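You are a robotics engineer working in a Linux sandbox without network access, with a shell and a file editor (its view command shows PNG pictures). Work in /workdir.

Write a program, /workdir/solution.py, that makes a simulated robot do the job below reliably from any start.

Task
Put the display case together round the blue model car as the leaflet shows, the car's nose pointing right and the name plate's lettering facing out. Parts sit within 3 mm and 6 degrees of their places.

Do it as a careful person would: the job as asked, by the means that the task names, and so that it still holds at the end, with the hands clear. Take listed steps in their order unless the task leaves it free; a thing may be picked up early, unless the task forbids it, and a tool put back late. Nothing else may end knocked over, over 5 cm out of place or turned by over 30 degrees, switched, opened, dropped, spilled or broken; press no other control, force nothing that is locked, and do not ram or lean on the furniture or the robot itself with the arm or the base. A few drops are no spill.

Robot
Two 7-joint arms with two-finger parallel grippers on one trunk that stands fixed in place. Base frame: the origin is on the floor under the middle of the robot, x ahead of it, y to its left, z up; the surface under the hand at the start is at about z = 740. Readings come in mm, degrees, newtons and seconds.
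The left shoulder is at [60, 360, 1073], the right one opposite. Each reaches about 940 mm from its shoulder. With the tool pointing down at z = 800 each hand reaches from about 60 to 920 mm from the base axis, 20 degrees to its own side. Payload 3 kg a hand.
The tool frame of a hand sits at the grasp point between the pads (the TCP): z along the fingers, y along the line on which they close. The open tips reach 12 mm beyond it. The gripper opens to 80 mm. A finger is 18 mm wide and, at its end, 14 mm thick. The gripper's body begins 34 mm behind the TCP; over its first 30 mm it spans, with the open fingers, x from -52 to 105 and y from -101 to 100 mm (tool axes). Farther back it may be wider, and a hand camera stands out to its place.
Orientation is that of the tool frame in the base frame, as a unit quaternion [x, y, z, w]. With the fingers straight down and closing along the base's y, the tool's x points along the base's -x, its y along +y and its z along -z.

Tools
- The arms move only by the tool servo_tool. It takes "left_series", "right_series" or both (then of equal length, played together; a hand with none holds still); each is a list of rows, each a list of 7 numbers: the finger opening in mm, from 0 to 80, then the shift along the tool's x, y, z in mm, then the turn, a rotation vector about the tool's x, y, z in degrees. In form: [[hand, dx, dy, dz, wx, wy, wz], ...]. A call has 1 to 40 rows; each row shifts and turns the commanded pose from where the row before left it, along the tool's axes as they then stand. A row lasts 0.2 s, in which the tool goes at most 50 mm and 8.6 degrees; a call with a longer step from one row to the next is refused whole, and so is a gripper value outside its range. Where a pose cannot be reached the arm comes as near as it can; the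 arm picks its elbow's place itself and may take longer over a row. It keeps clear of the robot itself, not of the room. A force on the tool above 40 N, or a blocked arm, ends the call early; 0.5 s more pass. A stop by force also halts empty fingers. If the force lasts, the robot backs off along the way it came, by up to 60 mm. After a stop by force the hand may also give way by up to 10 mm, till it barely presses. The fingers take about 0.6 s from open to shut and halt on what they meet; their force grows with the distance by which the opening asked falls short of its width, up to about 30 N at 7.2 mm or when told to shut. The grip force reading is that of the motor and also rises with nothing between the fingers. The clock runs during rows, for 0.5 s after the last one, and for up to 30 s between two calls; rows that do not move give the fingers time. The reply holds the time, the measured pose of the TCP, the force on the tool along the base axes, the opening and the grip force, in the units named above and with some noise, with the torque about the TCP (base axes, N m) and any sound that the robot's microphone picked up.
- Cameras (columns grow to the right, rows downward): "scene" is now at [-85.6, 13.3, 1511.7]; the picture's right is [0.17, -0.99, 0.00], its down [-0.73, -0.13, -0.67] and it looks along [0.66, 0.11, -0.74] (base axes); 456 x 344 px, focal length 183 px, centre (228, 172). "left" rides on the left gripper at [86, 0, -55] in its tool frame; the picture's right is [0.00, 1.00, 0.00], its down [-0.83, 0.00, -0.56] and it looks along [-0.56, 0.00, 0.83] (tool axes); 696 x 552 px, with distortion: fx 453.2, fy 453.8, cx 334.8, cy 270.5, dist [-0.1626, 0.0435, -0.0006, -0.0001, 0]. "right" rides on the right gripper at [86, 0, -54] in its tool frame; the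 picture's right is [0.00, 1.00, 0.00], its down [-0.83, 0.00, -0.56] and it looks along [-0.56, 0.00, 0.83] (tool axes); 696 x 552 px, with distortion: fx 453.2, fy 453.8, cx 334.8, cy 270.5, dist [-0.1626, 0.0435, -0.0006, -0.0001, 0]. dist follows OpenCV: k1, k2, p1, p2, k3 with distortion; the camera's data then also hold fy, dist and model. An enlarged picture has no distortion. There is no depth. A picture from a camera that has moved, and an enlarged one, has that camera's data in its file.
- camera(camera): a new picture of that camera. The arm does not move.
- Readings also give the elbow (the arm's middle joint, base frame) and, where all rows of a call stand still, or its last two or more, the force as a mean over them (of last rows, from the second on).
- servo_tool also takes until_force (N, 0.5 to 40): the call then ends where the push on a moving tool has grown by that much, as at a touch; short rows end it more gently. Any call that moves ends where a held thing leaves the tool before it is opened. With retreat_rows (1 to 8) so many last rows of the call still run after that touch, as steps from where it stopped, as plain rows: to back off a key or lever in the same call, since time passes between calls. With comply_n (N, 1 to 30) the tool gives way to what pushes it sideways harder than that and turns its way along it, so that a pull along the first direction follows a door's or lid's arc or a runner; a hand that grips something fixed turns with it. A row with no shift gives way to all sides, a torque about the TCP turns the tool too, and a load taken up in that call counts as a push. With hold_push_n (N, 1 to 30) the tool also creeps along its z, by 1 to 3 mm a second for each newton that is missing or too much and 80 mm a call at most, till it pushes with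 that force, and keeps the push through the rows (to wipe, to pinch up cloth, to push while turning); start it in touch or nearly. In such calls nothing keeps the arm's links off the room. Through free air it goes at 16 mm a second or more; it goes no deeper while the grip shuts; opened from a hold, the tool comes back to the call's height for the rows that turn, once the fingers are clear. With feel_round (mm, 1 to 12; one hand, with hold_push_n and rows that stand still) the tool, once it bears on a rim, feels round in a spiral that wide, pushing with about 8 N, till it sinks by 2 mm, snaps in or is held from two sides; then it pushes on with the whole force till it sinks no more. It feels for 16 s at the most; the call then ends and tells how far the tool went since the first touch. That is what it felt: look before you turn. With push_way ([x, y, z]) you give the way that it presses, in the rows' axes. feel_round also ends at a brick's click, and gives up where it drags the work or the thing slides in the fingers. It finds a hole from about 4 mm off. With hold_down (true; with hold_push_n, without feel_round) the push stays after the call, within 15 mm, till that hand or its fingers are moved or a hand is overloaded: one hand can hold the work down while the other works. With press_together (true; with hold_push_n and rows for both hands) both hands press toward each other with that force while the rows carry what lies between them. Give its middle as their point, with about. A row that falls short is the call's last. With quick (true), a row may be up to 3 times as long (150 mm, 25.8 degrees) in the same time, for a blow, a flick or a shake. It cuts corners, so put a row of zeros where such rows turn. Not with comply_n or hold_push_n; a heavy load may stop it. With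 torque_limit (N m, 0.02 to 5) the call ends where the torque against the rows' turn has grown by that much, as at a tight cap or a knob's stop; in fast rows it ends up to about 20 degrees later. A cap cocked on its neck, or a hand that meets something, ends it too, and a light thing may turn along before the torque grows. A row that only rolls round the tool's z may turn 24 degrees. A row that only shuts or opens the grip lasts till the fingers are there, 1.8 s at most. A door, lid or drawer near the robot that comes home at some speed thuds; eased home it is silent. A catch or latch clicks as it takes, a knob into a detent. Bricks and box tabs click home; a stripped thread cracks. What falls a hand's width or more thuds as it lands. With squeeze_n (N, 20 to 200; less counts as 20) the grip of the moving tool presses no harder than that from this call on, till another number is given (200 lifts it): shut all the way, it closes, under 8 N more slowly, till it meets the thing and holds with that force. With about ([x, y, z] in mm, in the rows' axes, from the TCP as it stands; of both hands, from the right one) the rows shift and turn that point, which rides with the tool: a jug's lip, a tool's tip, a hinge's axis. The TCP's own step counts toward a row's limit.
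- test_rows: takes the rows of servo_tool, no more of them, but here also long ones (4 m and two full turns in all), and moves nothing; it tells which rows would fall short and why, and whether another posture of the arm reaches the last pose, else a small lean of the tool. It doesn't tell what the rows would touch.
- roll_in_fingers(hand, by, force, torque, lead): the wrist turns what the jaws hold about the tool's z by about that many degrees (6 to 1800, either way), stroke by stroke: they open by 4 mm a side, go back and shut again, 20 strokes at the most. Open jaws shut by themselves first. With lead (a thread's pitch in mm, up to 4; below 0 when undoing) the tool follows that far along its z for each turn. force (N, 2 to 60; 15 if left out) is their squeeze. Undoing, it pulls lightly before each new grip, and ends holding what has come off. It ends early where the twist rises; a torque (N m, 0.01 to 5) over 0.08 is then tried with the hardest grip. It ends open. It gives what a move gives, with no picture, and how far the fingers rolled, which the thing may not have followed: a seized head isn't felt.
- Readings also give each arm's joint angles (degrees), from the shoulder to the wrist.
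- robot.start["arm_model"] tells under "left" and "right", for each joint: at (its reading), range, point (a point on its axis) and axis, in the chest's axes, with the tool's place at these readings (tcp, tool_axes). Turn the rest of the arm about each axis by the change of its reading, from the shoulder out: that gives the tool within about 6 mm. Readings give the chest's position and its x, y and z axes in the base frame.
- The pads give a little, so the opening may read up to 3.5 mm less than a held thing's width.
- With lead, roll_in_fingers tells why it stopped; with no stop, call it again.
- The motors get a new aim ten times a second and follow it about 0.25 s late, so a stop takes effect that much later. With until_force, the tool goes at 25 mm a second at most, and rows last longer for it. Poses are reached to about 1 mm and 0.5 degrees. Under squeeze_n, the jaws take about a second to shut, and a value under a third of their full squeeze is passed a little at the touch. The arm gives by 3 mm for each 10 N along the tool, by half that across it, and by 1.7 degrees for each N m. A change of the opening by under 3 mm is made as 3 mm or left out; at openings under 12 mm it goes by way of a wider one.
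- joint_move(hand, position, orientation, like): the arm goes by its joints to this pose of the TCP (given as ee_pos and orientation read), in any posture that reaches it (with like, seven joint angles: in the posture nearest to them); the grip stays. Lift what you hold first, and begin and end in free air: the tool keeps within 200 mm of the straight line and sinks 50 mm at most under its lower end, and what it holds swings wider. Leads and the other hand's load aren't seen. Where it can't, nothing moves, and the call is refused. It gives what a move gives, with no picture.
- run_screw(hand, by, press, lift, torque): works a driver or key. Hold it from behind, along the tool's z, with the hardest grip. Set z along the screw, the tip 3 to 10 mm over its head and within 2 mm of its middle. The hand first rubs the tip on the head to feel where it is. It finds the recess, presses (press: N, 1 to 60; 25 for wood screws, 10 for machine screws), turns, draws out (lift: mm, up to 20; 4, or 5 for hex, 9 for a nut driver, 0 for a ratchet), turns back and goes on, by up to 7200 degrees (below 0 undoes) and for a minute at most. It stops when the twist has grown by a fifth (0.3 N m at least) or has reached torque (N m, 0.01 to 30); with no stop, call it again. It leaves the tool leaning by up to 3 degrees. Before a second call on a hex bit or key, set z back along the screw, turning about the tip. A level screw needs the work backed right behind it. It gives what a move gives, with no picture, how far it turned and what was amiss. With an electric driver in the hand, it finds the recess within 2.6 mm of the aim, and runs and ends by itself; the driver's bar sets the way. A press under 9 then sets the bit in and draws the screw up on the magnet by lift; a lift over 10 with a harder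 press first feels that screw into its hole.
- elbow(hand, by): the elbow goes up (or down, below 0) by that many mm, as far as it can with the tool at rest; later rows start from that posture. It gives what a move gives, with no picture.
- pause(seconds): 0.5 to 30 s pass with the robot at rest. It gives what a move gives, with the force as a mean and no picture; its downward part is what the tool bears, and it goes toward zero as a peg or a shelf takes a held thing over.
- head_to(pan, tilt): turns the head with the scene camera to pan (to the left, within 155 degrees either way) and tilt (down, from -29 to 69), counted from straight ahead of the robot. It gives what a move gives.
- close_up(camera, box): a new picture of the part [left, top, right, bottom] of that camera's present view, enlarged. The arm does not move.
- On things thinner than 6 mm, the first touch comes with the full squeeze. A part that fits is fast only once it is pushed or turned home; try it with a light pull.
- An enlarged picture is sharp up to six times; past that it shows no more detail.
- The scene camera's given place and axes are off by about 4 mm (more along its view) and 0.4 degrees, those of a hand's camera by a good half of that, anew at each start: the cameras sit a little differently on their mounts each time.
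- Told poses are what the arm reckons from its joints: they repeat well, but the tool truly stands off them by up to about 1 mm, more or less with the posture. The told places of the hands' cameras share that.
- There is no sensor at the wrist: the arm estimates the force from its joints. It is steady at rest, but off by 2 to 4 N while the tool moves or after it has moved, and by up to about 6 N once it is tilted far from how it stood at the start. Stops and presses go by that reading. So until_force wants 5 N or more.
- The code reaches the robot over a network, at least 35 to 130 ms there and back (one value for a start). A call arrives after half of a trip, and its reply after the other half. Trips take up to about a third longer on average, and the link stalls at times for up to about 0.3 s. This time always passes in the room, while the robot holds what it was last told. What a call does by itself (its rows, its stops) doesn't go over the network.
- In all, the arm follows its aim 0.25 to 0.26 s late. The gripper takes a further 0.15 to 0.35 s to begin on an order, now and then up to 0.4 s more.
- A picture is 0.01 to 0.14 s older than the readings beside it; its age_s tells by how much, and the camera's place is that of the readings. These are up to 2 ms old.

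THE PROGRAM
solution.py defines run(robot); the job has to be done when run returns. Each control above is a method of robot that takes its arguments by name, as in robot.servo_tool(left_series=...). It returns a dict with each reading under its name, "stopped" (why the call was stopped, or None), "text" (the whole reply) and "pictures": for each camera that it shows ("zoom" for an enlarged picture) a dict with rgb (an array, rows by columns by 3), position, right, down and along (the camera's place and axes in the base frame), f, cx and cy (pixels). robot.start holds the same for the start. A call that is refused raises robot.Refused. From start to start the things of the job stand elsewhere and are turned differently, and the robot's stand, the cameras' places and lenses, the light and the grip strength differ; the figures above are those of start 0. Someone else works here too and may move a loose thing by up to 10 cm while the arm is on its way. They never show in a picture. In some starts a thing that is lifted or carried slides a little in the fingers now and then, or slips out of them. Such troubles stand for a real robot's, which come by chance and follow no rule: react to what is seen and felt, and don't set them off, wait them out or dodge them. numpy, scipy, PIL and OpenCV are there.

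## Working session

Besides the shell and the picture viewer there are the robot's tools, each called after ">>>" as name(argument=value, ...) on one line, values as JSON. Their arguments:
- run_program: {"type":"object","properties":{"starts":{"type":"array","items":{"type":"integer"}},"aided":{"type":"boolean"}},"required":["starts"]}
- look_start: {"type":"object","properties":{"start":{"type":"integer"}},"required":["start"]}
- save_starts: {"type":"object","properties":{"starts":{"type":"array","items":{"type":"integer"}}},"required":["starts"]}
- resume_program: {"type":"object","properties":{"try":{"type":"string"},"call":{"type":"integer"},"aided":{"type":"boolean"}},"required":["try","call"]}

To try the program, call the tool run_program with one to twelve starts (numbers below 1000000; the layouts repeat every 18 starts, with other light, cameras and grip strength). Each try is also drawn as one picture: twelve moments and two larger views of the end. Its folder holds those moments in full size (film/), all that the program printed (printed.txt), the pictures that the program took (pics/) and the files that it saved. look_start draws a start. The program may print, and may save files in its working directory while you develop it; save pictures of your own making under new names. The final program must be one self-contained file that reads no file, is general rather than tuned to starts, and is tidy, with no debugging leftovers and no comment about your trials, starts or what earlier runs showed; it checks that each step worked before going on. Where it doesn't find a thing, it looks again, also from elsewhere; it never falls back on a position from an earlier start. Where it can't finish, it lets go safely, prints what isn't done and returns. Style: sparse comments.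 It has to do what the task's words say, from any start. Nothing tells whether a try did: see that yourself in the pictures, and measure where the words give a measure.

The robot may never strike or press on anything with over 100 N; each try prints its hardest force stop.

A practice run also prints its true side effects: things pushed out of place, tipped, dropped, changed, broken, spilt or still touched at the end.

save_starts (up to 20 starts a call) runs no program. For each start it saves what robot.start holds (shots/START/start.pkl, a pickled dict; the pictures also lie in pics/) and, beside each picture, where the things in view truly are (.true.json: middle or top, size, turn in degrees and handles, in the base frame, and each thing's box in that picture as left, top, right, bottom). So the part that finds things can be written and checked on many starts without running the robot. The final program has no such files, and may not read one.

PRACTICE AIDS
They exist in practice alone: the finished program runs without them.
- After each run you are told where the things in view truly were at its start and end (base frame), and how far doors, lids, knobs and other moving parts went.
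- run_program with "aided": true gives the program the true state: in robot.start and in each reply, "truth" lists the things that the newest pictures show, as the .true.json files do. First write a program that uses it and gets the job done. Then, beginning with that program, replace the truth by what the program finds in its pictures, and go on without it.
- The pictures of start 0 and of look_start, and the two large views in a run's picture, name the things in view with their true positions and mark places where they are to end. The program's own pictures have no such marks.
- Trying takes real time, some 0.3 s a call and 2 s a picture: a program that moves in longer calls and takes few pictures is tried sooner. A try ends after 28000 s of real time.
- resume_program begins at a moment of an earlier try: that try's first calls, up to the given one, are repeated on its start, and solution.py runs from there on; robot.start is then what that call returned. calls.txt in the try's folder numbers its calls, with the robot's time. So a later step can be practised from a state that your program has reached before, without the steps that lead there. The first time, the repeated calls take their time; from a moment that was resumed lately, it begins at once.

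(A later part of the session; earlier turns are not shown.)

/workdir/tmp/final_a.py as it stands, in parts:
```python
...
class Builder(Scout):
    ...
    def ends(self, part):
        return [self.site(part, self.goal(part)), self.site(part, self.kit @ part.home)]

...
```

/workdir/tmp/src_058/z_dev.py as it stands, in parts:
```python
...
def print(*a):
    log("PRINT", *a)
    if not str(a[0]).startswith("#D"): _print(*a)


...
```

>>> run_program(starts=[106,107,108,109,110,111,112,113,114,115,116,117])

```text
start 106: the program ran to its end; ended at 619 s after 469 calls; force stops 0; side effects: none; picture: runs/059_start106/film.png
truly, at the start (base frame, mm): slotted corner post middle [665.0, 205.0, 793.0], turned -90.0 degrees; slotted corner post middle [665.0, 155.0, 793.0], turned -90.0 degrees; slotted corner post middle [665.0, 105.0, 793.0], turned -90.0 degrees; slotted corner post middle [665.0, 55.0, 793.0], turned -90.0 degrees; blue model car middle [606.0, -237.0, 769.0], turned -95.0 degrees; long clear pane middle [540.0, -60.0, 784.0], turned 0.0 degrees; long clear pane middle [540.0, -100.0, 784.0], turned 0.0 degrees; short clear pane middle [652.0, 300.0, 784.0], turned 0.0 degrees; short clear pane middle [652.0, 260.0, 784.0], turned 0.0 degrees; clear case lid middle [450.0, 438.0, 765.0], turned -10.0 degrees; name plate middle [383.0, 224.0, 746.0], turned 85.0 degrees; case plinth middle [507.0, 115.0, 765.0], turned -90.0 degrees; display case project board middle [560.0, 105.0, 754.0], turned -90.0 degrees; display case leaflet middle [867.0, 197.0, 873.0], turned -87.0 degrees
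truly, at the end (base frame, mm): slotted corner post middle [571.0, 225.0, 797.0], turned 0.0 degrees; slotted corner post middle [463.0, 225.0, 797.0], turned 0.0 degrees; slotted corner post middle [463.0, 5.0, 797.0], turned -90.0 degrees; slotted corner post middle [571.0, 5.0, 797.0], turned -90.0 degrees; blue model car middle [517.0, 115.0, 796.0], turned -90.0 degrees; long clear pane middle [572.0, 114.0, 806.0], turned -90.0 degrees; long clear pane middle [463.0, 115.0, 806.0], turned 90.0 degrees; short clear pane middle [518.0, 224.0, 806.0], turned 0.0 degrees; short clear pane middle [517.0, 4.0, 806.0], turned 0.0 degrees; clear case lid middle [518.0, 114.0, 849.0], turned -90.0 degrees; name plate middle [439.0, 115.0, 781.0], turned -89.0 degrees; folded blue t-shirt middle [660.0, 803.0, 771.0], turned -89.0 degrees; folded blue t-shirt middle [663.0, 807.0, 750.0], turned -91.0 degrees
The display case is complete.

start 107: the program ran to its end; ended at 609 s after 453 calls; force stops 0; side effects: none; picture: runs/059_start107/film.png
truly, at the start (base frame, mm): slotted corner post middle [715.0, 205.0, 793.0], turned -90.0 degrees; slotted corner post middle [715.0, 155.0, 793.0], turned -90.0 degrees; slotted corner post middle [715.0, 105.0, 793.0], turned -90.0 degrees; slotted corner post middle [715.0, 55.0, 793.0], turned -90.0 degrees; blue model car middle [616.0, -243.0, 774.0], turned -155.0 degrees; long clear pane middle [590.0, -60.0, 784.0], turned 0.0 degrees; long clear pane middle [590.0, -100.0, 784.0], turned 0.0 degrees; short clear pane middle [702.0, 300.0, 784.0], turned 0.0 degrees; short clear pane middle [702.0, 260.0, 784.0], turned 0.0 degrees; clear case lid middle [640.0, 453.0, 766.0],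 turned -151.0 degrees; name plate middle [540.0, 283.0, 759.0], turned 0.0 degrees; case plinth middle [557.0, 115.0, 765.0], turned -90.0 degrees; display case project board middle [610.0, 105.0, 754.0], turned -90.0 degrees; display case leaflet middle [894.0, 50.0, 873.0], turned -90.0 degrees
truly, at the end (base frame, mm): slotted corner post middle [621.0, 225.0, 797.0], turned 0.0 degrees; slotted corner post middle [513.0, 225.0, 797.0], turned -1.0 degrees; slotted corner post middle [513.0, 5.0, 797.0], turned -90.0 degrees; slotted corner post middle [621.0, 5.0, 797.0], turned 0.0 degrees; blue model car middle [568.0, 115.0, 796.0], turned -90.0 degrees; long clear pane middle [621.0, 115.0, 806.0], turned -90.0 degrees; long clear pane middle [513.0, 115.0, 806.0], turned 90.0 degrees; short clear pane middle [568.0, 225.0, 806.0], turned 0.0 degrees; short clear pane middle [568.0, 4.0, 806.0], turned 0.0 degrees; clear case lid middle [567.0, 115.0, 849.0], turned -90.0 degrees; name plate middle [489.0, 115.0, 781.0], turned -90.0 degrees
The display case is complete.

start 108: the program ran to its end; ended at 604 s after 464 calls; force stops 0; side effects: none; picture: runs/059_start108/film.png
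truly, at the start (base frame, mm): slotted corner post middle [665.0, 205.0, 793.0], turned -90.0 degrees; slotted corner post middle [665.0, 155.0, 793.0], turned -90.0 degrees; slotted corner post middle [665.0, 105.0, 793.0], turned -90.0 degrees; slotted corner post middle [665.0, 55.0, 793.0], turned -90.0 degrees; blue model car middle [541.0, -185.0, 774.0], turned 0.0 degrees; long clear pane middle [540.0, -60.0, 784.0], turned 0.0 degrees; long clear pane middle [540.0, -100.0, 784.0], turned 0.0 degrees; short clear pane middle [652.0, 300.0, 784.0], turned 0.0 degrees; short clear pane middle [652.0, 260.0, 784.0], turned 0.0 degrees; clear case lid middle [553.0, 445.0, 766.0], turned -138.0 degrees; name plate middle [490.0, 283.0, 759.0], turned 0.0 degrees; case plinth middle [507.0, 115.0, 765.0], turned -90.0 degrees; display case project board middle [560.0, 105.0, 754.0], turned -90.0 degrees; display case leaflet middle [864.0, 160.0, 873.0], turned -81.0 degrees
truly, at the end (base frame, mm): slotted corner post middle [571.0, 225.0, 797.0], turned 0.0 degrees; slotted corner post middle [463.0, 225.0, 797.0], turned 0.0 degrees; slotted corner post middle [463.0, 5.0, 797.0], turned -90.0 degrees; slotted corner post middle [571.0, 5.0, 797.0], turned -90.0 degrees; blue model car middle [518.0, 115.0, 796.0], turned -90.0 degrees; long clear pane middle [571.0, 115.0, 806.0], turned -90.0 degrees; long clear pane middle [463.0, 115.0, 806.0], turned 90.0 degrees; short clear pane middle [517.0, 225.0, 806.0], turned 0.0 degrees; short clear pane middle [517.0, 6.0, 806.0], turned 0.0 degrees; clear case lid middle [518.0, 115.0, 849.0], turned -90.0 degrees; name plate middle [439.0, 115.0, 781.0], turned -90.0 degrees; folded blue t-shirt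 middle [660.0, 803.0, 771.0], turned -89.0 degrees; folded blue t-shirt middle [663.0, 807.0, 750.0], turned -91.0 degrees
The display case is complete.

start 109: the program ran to its end; ended at 662 s after 503 calls; force stops 0; side effects: none; picture: runs/059_start109/film.png
truly, at the start (base frame, mm): slotted corner post middle [615.0, 205.0, 793.0], turned -90.0 degrees; slotted corner post middle [615.0, 155.0, 793.0], turned -90.0 degrees; slotted corner post middle [615.0, 105.0, 793.0], turned -90.0 degrees; slotted corner post middle [615.0, 55.0, 793.0], turned -90.0 degrees; blue model car middle [534.0, -262.0, 769.0], turned -133.0 degrees; long clear pane middle [490.0, -60.0, 784.0], turned 0.0 degrees; long clear pane middle [490.0, -100.0, 784.0], turned 0.0 degrees; short clear pane middle [602.0, 300.0, 784.0], turned 0.0 degrees; short clear pane middle [602.0, 260.0, 784.0], turned 0.0 degrees; clear case lid middle [569.0, 452.0, 766.0], turned 110.0 degrees; name plate middle [500.0, 285.0, 759.0], turned -2.0 degrees; display case leaflet middle [802.0, 25.0, 873.0], turned -90.0 degrees; case plinth middle [457.0, 115.0, 765.0], turned -90.0 degrees; display case project board middle [510.0, 105.0, 754.0], turned -90.0 degrees
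truly, at the end (base frame, mm): slotted corner post middle [521.0, 225.0, 797.0], turned 0.0 degrees; slotted corner post middle [413.0, 225.0, 797.0], turned 0.0 degrees; slotted corner post middle [413.0, 5.0, 797.0], turned -90.0 degrees; slotted corner post middle [521.0, 5.0, 797.0], turned -90.0 degrees; blue model car middle [468.0, 114.0, 796.0], turned -90.0 degrees; long clear pane middle [522.0, 115.0, 806.0], turned 90.0 degrees; long clear pane middle [413.0, 115.0, 806.0], turned 90.0 degrees; short clear pane middle [466.0, 225.0, 806.0], turned 0.0 degrees; short clear pane middle [467.0, 5.0, 806.0], turned 0.0 degrees; clear case lid middle [467.0, 115.0, 849.0], turned 90.0 degrees; name plate middle [389.0, 115.0, 781.0], turned -90.0 degrees; folded blue t-shirt middle [610.0, 803.0, 771.0], turned -89.0 degrees; folded blue t-shirt middle [613.0, 807.0, 750.0], turned -91.0 degrees
the car slipped from the fingers
The display case is complete.

start 110: the program ran to its end; ended at 613 s after 490 calls; force stops 0; side effects: none; picture: runs/059_start110/film.png
truly, at the start (base frame, mm): slotted corner post middle [815.0, 205.0, 793.0], turned -90.0 degrees; slotted corner post middle [815.0, 155.0, 793.0], turned -90.0 degrees; slotted corner post middle [815.0, 105.0, 793.0], turned -90.0 degrees; slotted corner post middle [815.0, 55.0, 793.0], turned -90.0 degrees; blue model car middle [653.0, -257.0, 769.0], turned -113.0 degrees; long clear pane middle [690.0, -60.0, 784.0], turned 0.0 degrees; long clear pane middle [690.0, -100.0, 784.0], turned 0.0 degrees; short clear pane middle [802.0, 300.0, 784.0], turned 0.0 degrees; short clear pane middle [802.0, 260.0, 784.0], turned 0.0 degrees; clear case lid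 middle [644.0, 413.0, 766.0], turned -10.0 degrees; name plate middle [626.0, 276.0, 759.0], turned -9.0 degrees; case plinth middle [657.0, 115.0, 765.0], turned -90.0 degrees; display case project board middle [710.0, 105.0, 754.0], turned -90.0 degrees
truly, at the end (base frame, mm): slotted corner post middle [721.0, 225.0, 797.0], turned -90.0 degrees; slotted corner post middle [613.0, 225.0, 797.0], turned -90.0 degrees; slotted corner post middle [613.0, 5.0, 797.0], turned -90.0 degrees; slotted corner post middle [721.0, 5.0, 797.0], turned -90.0 degrees; blue model car middle [668.0, 115.0, 796.0], turned -90.0 degrees; long clear pane middle [721.0, 115.0, 806.0], turned -90.0 degrees; long clear pane middle [613.0, 116.0, 806.0], turned 90.0 degrees; short clear pane middle [667.0, 225.0, 806.0], turned 0.0 degrees; short clear pane middle [668.0, 6.0, 806.0], turned 0.0 degrees; clear case lid middle [668.0, 115.0, 849.0], turned -90.0 degrees; name plate middle [589.0, 115.0, 781.0], turned -90.0 degrees
The display case is complete.

start 111: the program ran to its end; ended at 683 s after 518 calls; force stops 0; side effects: none; picture: runs/059_start111/film.png
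truly, at the start (base frame, mm): slotted corner post middle [765.0, 105.0, 793.0], turned -90.0 degrees; slotted corner post middle [765.0, 55.0, 793.0], turned -90.0 degrees; slotted corner post middle [765.0, 5.0, 793.0], turned -90.0 degrees; slotted corner post middle [765.0, -45.0, 793.0], turned -90.0 degrees; blue model car middle [696.0, -341.0, 769.0], turned -100.0 degrees; long clear pane middle [640.0, -160.0, 784.0], turned 0.0 degrees; long clear pane middle [640.0, -200.0, 784.0], turned 0.0 degrees; short clear pane middle [752.0, 200.0, 784.0], turned 0.0 degrees; short clear pane middle [752.0, 160.0, 784.0], turned 0.0 degrees; clear case lid middle [606.0, 366.0, 765.0], turned -19.0 degrees; name plate middle [590.0, 183.0, 759.0], turned 0.0 degrees; case plinth middle [607.0, 15.0, 765.0], turned -90.0 degrees; display case project board middle [660.0, 5.0, 754.0], turned -90.0 degrees
truly, at the end (base frame, mm): slotted corner post middle [671.0, 125.0, 797.0], turned 0.0 degrees; slotted corner post middle [563.0, 125.0, 797.0], turned 0.0 degrees; slotted corner post middle [563.0, -95.0, 797.0], turned -90.0 degrees; slotted corner post middle [671.0, -95.0, 797.0], turned -180.0 degrees; blue model car middle [618.0, 14.0, 796.0], turned -90.0 degrees; long clear pane middle [671.0, 15.0, 806.0], turned 90.0 degrees; long clear pane middle [563.0, 15.0, 806.0], turned 90.0 degrees; short clear pane middle [618.0, 125.0, 806.0], turned 0.0 degrees; short clear pane middle [617.0, -94.0, 806.0], turned 0.0 degrees; clear case lid middle [618.0, 16.0, 849.0], turned -90.0 degrees; name plate middle [539.0, 15.0, 781.0], turned -90.0 degrees
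the name plate is not where it was
The display case is complete.

start 112: the program ran to its end; ended at 615 s after 469 calls; force stops 0; side effects: none; picture: runs/059_start112/film.png
truly, at the start (base frame, mm): slotted corner post middle [765.0, 55.0, 793.0], turned -90.0 degrees; slotted corner post middle [765.0, 5.0, 793.0], turned -90.0 degrees; slotted corner post middle [765.0, -45.0, 793.0], turned -90.0 degrees; slotted corner post middle [765.0, -95.0, 793.0], turned -90.0 degrees; blue model car middle [648.0, -384.0, 769.0], turned -86.0 degrees; long clear pane middle [640.0, -210.0, 784.0], turned 0.0 degrees; long clear pane middle [640.0, -250.0, 784.0], turned 0.0 degrees; short clear pane middle [752.0, 150.0, 784.0], turned 0.0 degrees; short clear pane middle [752.0, 110.0, 784.0], turned 0.0 degrees; clear case lid middle [572.0, 316.0, 764.0], turned 165.0 degrees; name plate middle [553.0, 143.0, 759.0], turned -19.0 degrees; case plinth middle [607.0, -35.0, 765.0], turned -90.0 degrees; display case project board middle [660.0, -45.0, 754.0], turned -90.0 degrees
truly, at the end (base frame, mm): slotted corner post middle [671.0, 75.0, 797.0], turned 0.0 degrees; slotted corner post middle [563.0, 75.0, 797.0], turned 180.0 degrees; slotted corner post middle [563.0, -145.0, 797.0], turned -90.0 degrees; slotted corner post middle [671.0, -145.0, 797.0], turned 180.0 degrees; blue model car middle [617.0, -34.0, 796.0], turned -90.0 degrees; long clear pane middle [671.0, -35.0, 806.0], turned 90.0 degrees; long clear pane middle [563.0, -34.0, 806.0], turned 90.0 degrees; short clear pane middle [618.0, 75.0, 806.0], turned 0.0 degrees; short clear pane middle [617.0, -145.0, 806.0], turned 0.0 degrees; clear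 case lid middle [617.0, -35.0, 849.0], turned 90.0 degrees; name plate middle [539.0, -34.0, 781.0], turned -90.0 degrees
The display case is complete.

start 113: the program ran to its end; ended at 657 s after 516 calls; force stops 0; side effects: none; picture: runs/059_start113/film.png
truly, at the start (base frame, mm): slotted corner post middle [815.0, 205.0, 793.0], turned -90.0 degrees; slotted corner post middle [815.0, 155.0, 793.0], turned -90.0 degrees; slotted corner post middle [815.0, 105.0, 793.0], turned -90.0 degrees; slotted corner post middle [815.0, 55.0, 793.0], turned -90.0 degrees; blue model car middle [724.0, -248.0, 769.0], turned 126.0 degrees; long clear pane middle [690.0, -60.0, 784.0], turned 0.0 degrees; long clear pane middle [690.0, -100.0, 784.0], turned 0.0 degrees; short clear pane middle [802.0, 300.0, 784.0], turned 0.0 degrees; short clear pane middle [802.0, 260.0, 784.0], turned 0.0 degrees; clear case lid middle [641.0, 467.0, 766.0], turned 103.0 degrees; name plate middle [640.0, 283.0, 759.0], turned 0.0 degrees; case plinth middle [657.0, 115.0, 765.0], turned -90.0 degrees; display case project board middle [710.0, 105.0, 754.0], turned -90.0 degrees
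truly, at the end (base frame, mm): slotted corner post middle [721.0, 225.0, 797.0], turned -90.0 degrees; slotted corner post middle [613.0, 225.0, 797.0], turned -90.0 degrees; slotted corner post middle [613.0, 5.0, 797.0], turned -90.0 degrees; slotted corner post middle [721.0, 5.0, 797.0], turned -90.0 degrees; blue model car middle [668.0, 115.0, 796.0], turned -90.0 degrees; long clear pane middle [721.0, 115.0, 806.0], turned -90.0 degrees; long clear pane middle [613.0, 115.0, 806.0], turned 90.0 degrees; short clear pane middle [667.0, 225.0, 806.0], turned 0.0 degrees; short clear pane middle [667.0, 5.0, 806.0], turned 0.0 degrees; clear case lid middle [667.0, 115.0, 849.0], turned 90.0 degrees; name plate middle [589.0, 115.0, 781.0], turned -91.0 degrees
the car is not where it was
The display case is complete.

start 114: the program ran to its end; ended at 543 s after 455 calls; force stops 0; side effects: none; picture: runs/059_start114/film.png
truly, at the start (base frame, mm): slotted corner post middle [665.0, 105.0, 793.0], turned -90.0 degrees; slotted corner post middle [665.0, 55.0, 793.0], turned -90.0 degrees; slotted corner post middle [665.0, 5.0, 793.0], turned -90.0 degrees; slotted corner post middle [665.0, -45.0, 793.0], turned -90.0 degrees; blue model car middle [540.0, -285.0, 774.0], turned 0.0 degrees; long clear pane middle [540.0, -160.0, 784.0], turned 0.0 degrees; long clear pane middle [540.0, -200.0, 784.0], turned 0.0 degrees; short clear pane middle [652.0, 200.0, 784.0], turned 0.0 degrees; short clear pane middle [652.0, 160.0, 784.0], turned 0.0 degrees; clear case lid middle [627.0, 343.0, 765.0], turned 13.0 degrees; name plate middle [472.0, 202.0, 759.0], turned 178.0 degrees; case plinth middle [507.0, 15.0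, 765.0], turned -90.0 degrees; display case project board middle [560.0, 5.0, 754.0], turned -90.0 degrees; display case leaflet middle [857.0, -35.0, 873.0], turned -88.0 degrees
truly, at the end (base frame, mm): slotted corner post middle [571.0, 125.0, 797.0], turned 0.0 degrees; slotted corner post middle [463.0, 125.0, 797.0], turned 0.0 degrees; slotted corner post middle [463.0, -95.0, 797.0], turned -90.0 degrees; slotted corner post middle [571.0, -95.0, 797.0], turned 180.0 degrees; blue model car middle [518.0, 16.0, 796.0], turned -90.0 degrees; long clear pane middle [571.0, 15.0, 806.0], turned 90.0 degrees; long clear pane middle [463.0, 14.0, 806.0], turned 90.0 degrees; short clear pane middle [517.0, 125.0, 806.0], turned 0.0 degrees; short clear pane middle [517.0, -95.0, 806.0], turned 0.0 degrees; clear case lid middle [517.0, 15.0, 849.0], turned 90.0 degrees; name plate middle [439.0, 15.0, 781.0], turned -90.0 degrees
the short pane did not go home
The display case is complete.

start 115: the program ran to its end; ended at 674 s after 498 calls; force stops 0; side effects: none; picture: runs/059_start115/film.png
truly, at the start (base frame, mm): slotted corner post middle [615.0, 205.0, 793.0], turned -90.0 degrees; slotted corner post middle [615.0, 155.0, 793.0], turned -90.0 degrees; slotted corner post middle [615.0, 105.0, 793.0], turned -90.0 degrees; slotted corner post middle [615.0, 55.0, 793.0], turned -90.0 degrees; blue model car middle [471.0, -256.0, 769.0], turned 47.0 degrees; long clear pane middle [490.0, -60.0, 784.0], turned 0.0 degrees; long clear pane middle [490.0, -100.0, 784.0], turned 0.0 degrees; short clear pane middle [602.0, 300.0, 784.0], turned 0.0 degrees; short clear pane middle [602.0, 260.0, 784.0],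 turned 0.0 degrees; clear case lid middle [486.0, 481.0, 765.0], turned 144.0 degrees; name plate middle [440.0, 283.0, 759.0], turned 0.0 degrees; display case project board middle [510.0, 105.0, 754.0], turned -90.0 degrees; display case leaflet middle [826.0, 168.0, 873.0], turned -101.0 degrees; case plinth middle [457.0, 115.0, 765.0], turned -90.0 degrees
truly, at the end (base frame, mm): slotted corner post middle [521.0, 225.0, 797.0], turned 0.0 degrees; slotted corner post middle [413.0, 225.0, 797.0], turned 0.0 degrees; slotted corner post middle [413.0, 5.0, 797.0], turned -90.0 degrees; slotted corner post middle [521.0, 5.0, 797.0], turned -90.0 degrees; blue model car middle [467.0, 115.0, 796.0], turned -90.0 degrees; long clear pane middle [521.0, 115.0, 806.0], turned 90.0 degrees; long clear pane middle [413.0, 116.0, 806.0], turned 90.0 degrees; short clear pane middle [467.0, 225.0, 806.0], turned 0.0 degrees; short clear pane middle [467.0, 6.0, 806.0], turned 0.0 degrees; clear case lid middle [467.0, 115.0, 849.0], turned 90.0 degrees; name plate middle [389.0, 116.0, 781.0], turned -90.0 degrees; folded blue t-shirt middle [610.0, 803.0, 771.0], turned -89.0 degrees; folded blue t-shirt middle [613.0, 807.0, 750.0], turned -91.0 degrees
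The display case is complete.

start 116: the program ran to its end; ended at 635 s after 484 calls; force stops 0; side effects: none; picture: runs/059_start116/film.png
truly, at the start (base frame, mm): slotted corner post middle [715.0, 105.0, 793.0], turned -90.0 degrees; slotted corner post middle [715.0, 55.0, 793.0], turned -90.0 degrees; slotted corner post middle [715.0, 5.0, 793.0], turned -90.0 degrees; slotted corner post middle [715.0, -45.0, 793.0], turned -90.0 degrees; blue model car middle [566.0, -357.0, 769.0], turned -97.0 degrees; long clear pane middle [590.0, -160.0, 784.0], turned 0.0 degrees; long clear pane middle [590.0, -200.0, 784.0], turned 0.0 degrees; short clear pane middle [702.0, 200.0, 784.0], turned 0.0 degrees; short clear pane middle [702.0, 160.0, 784.0], turned 0.0 degrees; clear case lid middle [501.0, 311.0, 766.0], turned 173.0 degrees; name plate middle [540.0, 183.0, 759.0], turned 0.0 degrees; case plinth middle [557.0, 15.0, 765.0], turned -90.0 degrees; display case project board middle [610.0, 5.0, 754.0], turned -90.0 degrees
truly, at the end (base frame, mm): slotted corner post middle [621.0, 125.0, 797.0], turned 0.0 degrees; slotted corner post middle [513.0, 125.0, 797.0], turned 0.0 degrees; slotted corner post middle [513.0, -95.0, 797.0], turned -90.0 degrees; slotted corner post middle [621.0, -95.0, 797.0], turned -180.0 degrees; blue model car middle [567.0, 16.0, 796.0], turned -90.0 degrees; long clear pane middle [621.0, 15.0, 806.0], turned 90.0 degrees; long clear pane middle [513.0, 15.0, 806.0], turned 90.0 degrees; short clear pane middle [567.0, 125.0, 806.0], turned 0.0 degrees; short clear pane middle [567.0, -95.0, 806.0], turned 0.0 degrees; clear case lid middle [567.0, 15.0, 849.0], turned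 90.0 degrees; name plate middle [489.0, 15.0, 781.0], turned -90.0 degrees
The display case is complete.

start 117: the program ran to its end; ended at 605 s after 462 calls; force stops 0; side effects: none; picture: runs/059_start117/film.png
truly, at the start (base frame, mm): slotted corner post middle [615.0, 105.0, 793.0], turned -90.0 degrees; slotted corner post middle [615.0, 55.0, 793.0], turned -90.0 degrees; slotted corner post middle [615.0, 5.0, 793.0], turned -90.0 degrees; slotted corner post middle [615.0, -45.0, 793.0], turned -90.0 degrees; blue model car middle [462.0, -364.0, 769.0], turned 114.0 degrees; long clear pane middle [490.0, -160.0, 784.0], turned 0.0 degrees; long clear pane middle [490.0, -200.0, 784.0], turned 0.0 degrees; short clear pane middle [602.0, 200.0, 784.0], turned 0.0 degrees; short clear pane middle [602.0, 160.0, 784.0], turned 0.0 degrees; clear case lid middle [460.0, 349.0, 764.0], turned 5.0 degrees; name plate middle [393.0, 193.0, 759.0], turned -142.0 degrees; display case leaflet middle [816.0, 142.0, 873.0], turned -83.0 degrees; display case project board middle [510.0, 5.0, 754.0], turned -90.0 degrees; case plinth middle [457.0, 15.0, 765.0], turned -90.0 degrees
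truly, at the end (base frame, mm): slotted corner post middle [521.0, 125.0, 797.0], turned 0.0 degrees; slotted corner post middle [413.0, 125.0, 797.0], turned 0.0 degrees; slotted corner post middle [413.0, -95.0, 797.0], turned -90.0 degrees; slotted corner post middle [521.0, -95.0, 797.0], turned 180.0 degrees; blue model car middle [467.0, 14.0, 796.0], turned -90.0 degrees; long clear pane middle [521.0, 15.0, 806.0], turned 90.0 degrees; long clear pane middle [413.0, 15.0, 806.0], turned 90.0 degrees; short clear pane middle [467.0, 125.0, 806.0], turned 0.0 degrees; short clear pane middle [467.0, -94.0, 806.0], turned 0.0 degrees; clear case lid middle [468.0, 15.0, 849.0], turned 90.0 degrees; name plate middle [389.0, 15.0, 781.0], turned -90.0 degrees; folded blue t-shirt middle [610.0, 703.0, 771.0], turned -89.0 degrees; folded blue t-shirt middle [613.0, 707.0, 750.0], turned -91.0 degrees
The display case is complete.
```

```bash
cd /workdir; md5sum solution.py runs/059_start117/solution.py runs/059_start106/solution.py; ls runs/059_start106 runs/059_start106/film; python - <<'E'
import cv2
im=cv2.imread('runs/059_start109/film.png'); print(im.shape)
E
for n in $(seq 106 117); do echo "$n: $(tr '\n' '|' < runs/059_start$n/printed.txt)"; done
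```

```text
89a60c8096b6aae51d7531c4fe9371ed  solution.py
89a60c8096b6aae51d7531c4fe9371ed  runs/059_start117/solution.py
89a60c8096b6aae51d7531c4fe9371ed  runs/059_start106/solution.py
runs/059_start106:
calls.txt
film
film.png
pics
printed.txt
solution.py

runs/059_start106/film:
00_0s.png
01_25s.png
02_57s.png
03_95s.png
04_125s.png
05_159s.png
06_199s.png
07_249s.png
08_310s.png
09_409s.png
10_506s.png
11_619s.png
(1000, 1280, 3)
106: The display case is complete.|
107: The display case is complete.|
108: The display case is complete.|
109: the car slipped from the fingers|The display case is complete.|
110: The display case is complete.|
111: the name plate is not where it was|The display case is complete.|
112: The display case is complete.|
113: the car is not where it was|The display case is complete.|
114: the short pane did not go home|The display case is complete.|
115: The display case is complete.|
116: The display case is complete.|
117: The display case is complete.|
```

View /workdir/runs/059_start109/film.png

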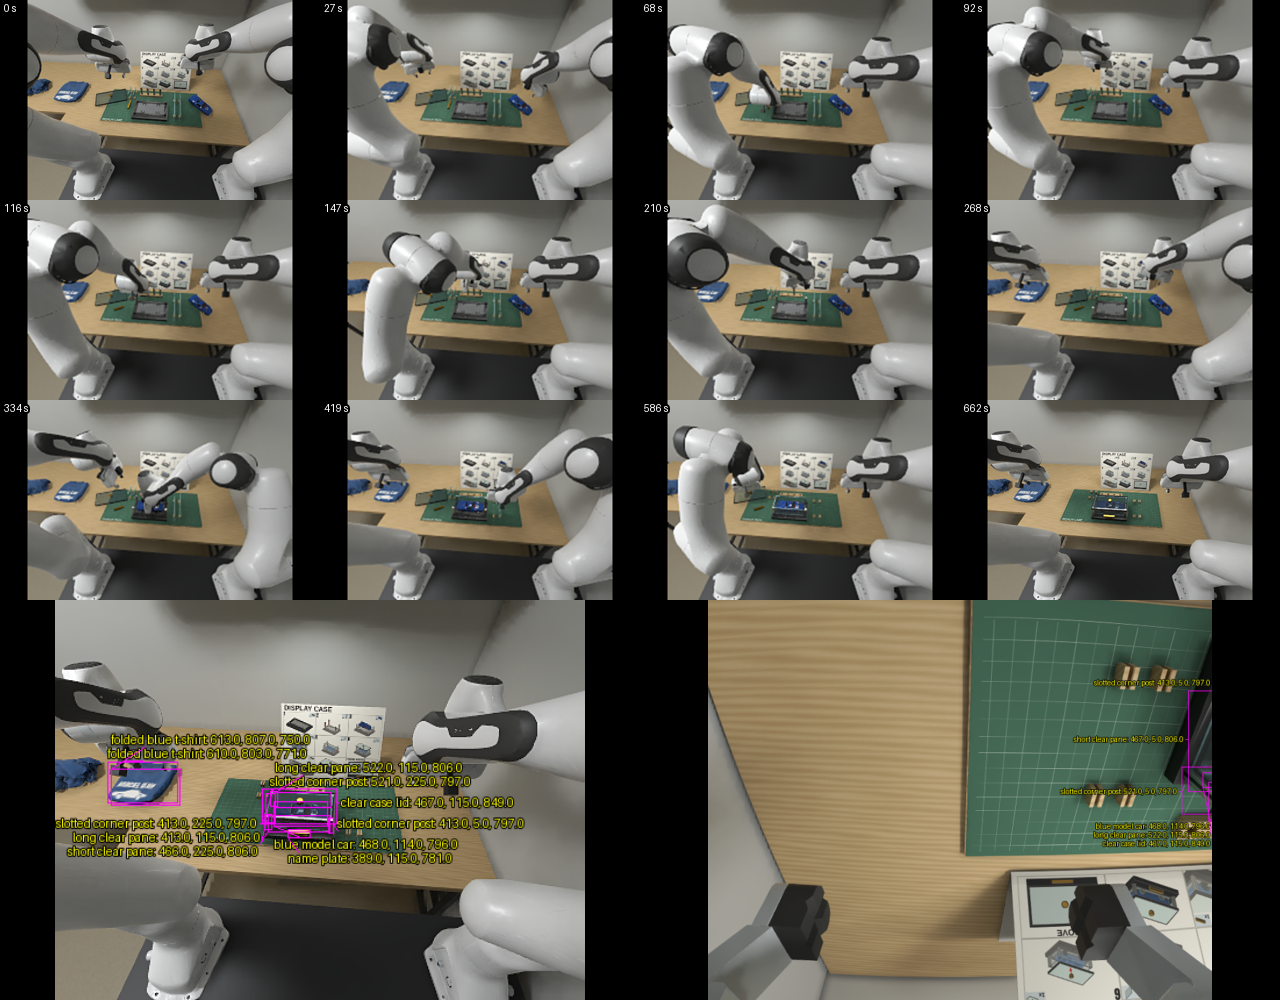

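```bash
cd /workdir; python - <<'E'
import cv2,glob,os,numpy as np
ims=[]
for n in range(106,118):
    fs=sorted(f for f in glob.glob(f'runs/059_start{n}/pics/*.png') if 'left' in f or 'right' in f)
    im=cv2.imread(fs[-1])[::-1,::-1]; im=cv2.resize(im,(400,317),interpolation=cv2.INTER_AREA).copy()
    cv2.putText(im,f'{n} {os.path.basename(fs[-1])}',(4,16),0,.5,(0,0,255),2); ims.append(im)
cv2.imwrite('tmp/ends.png',np.vstack([np.hstack(ims[i:i+4]) for i in (0,4,8)]))
E
```

```text
(no output)
```

View /workdir/tmp/ends.png

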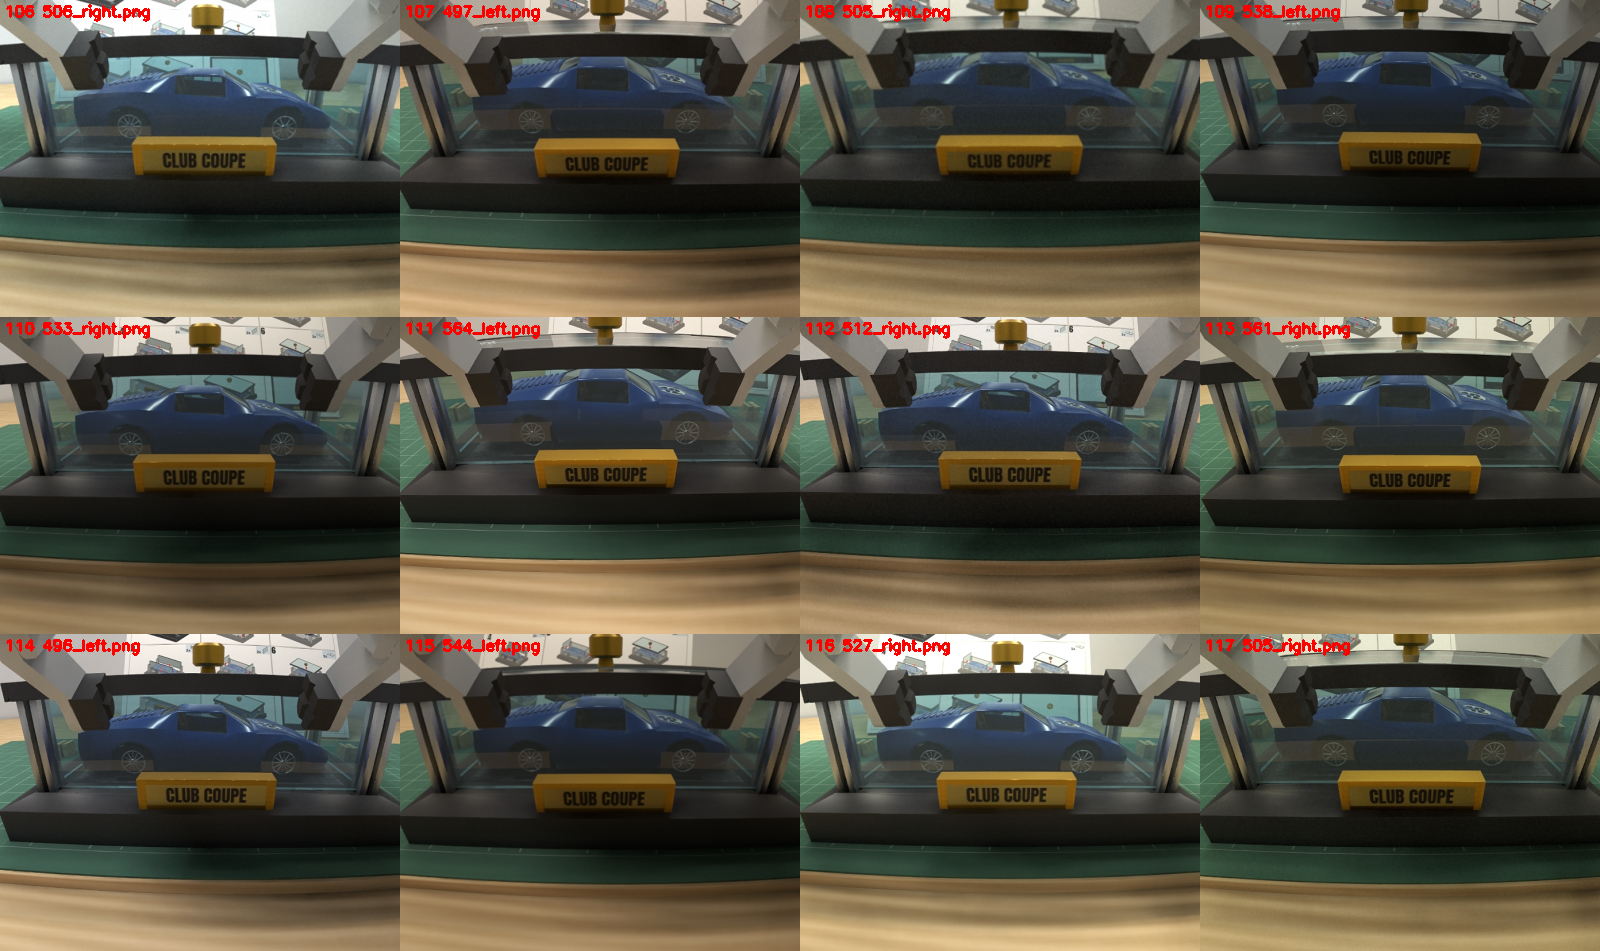

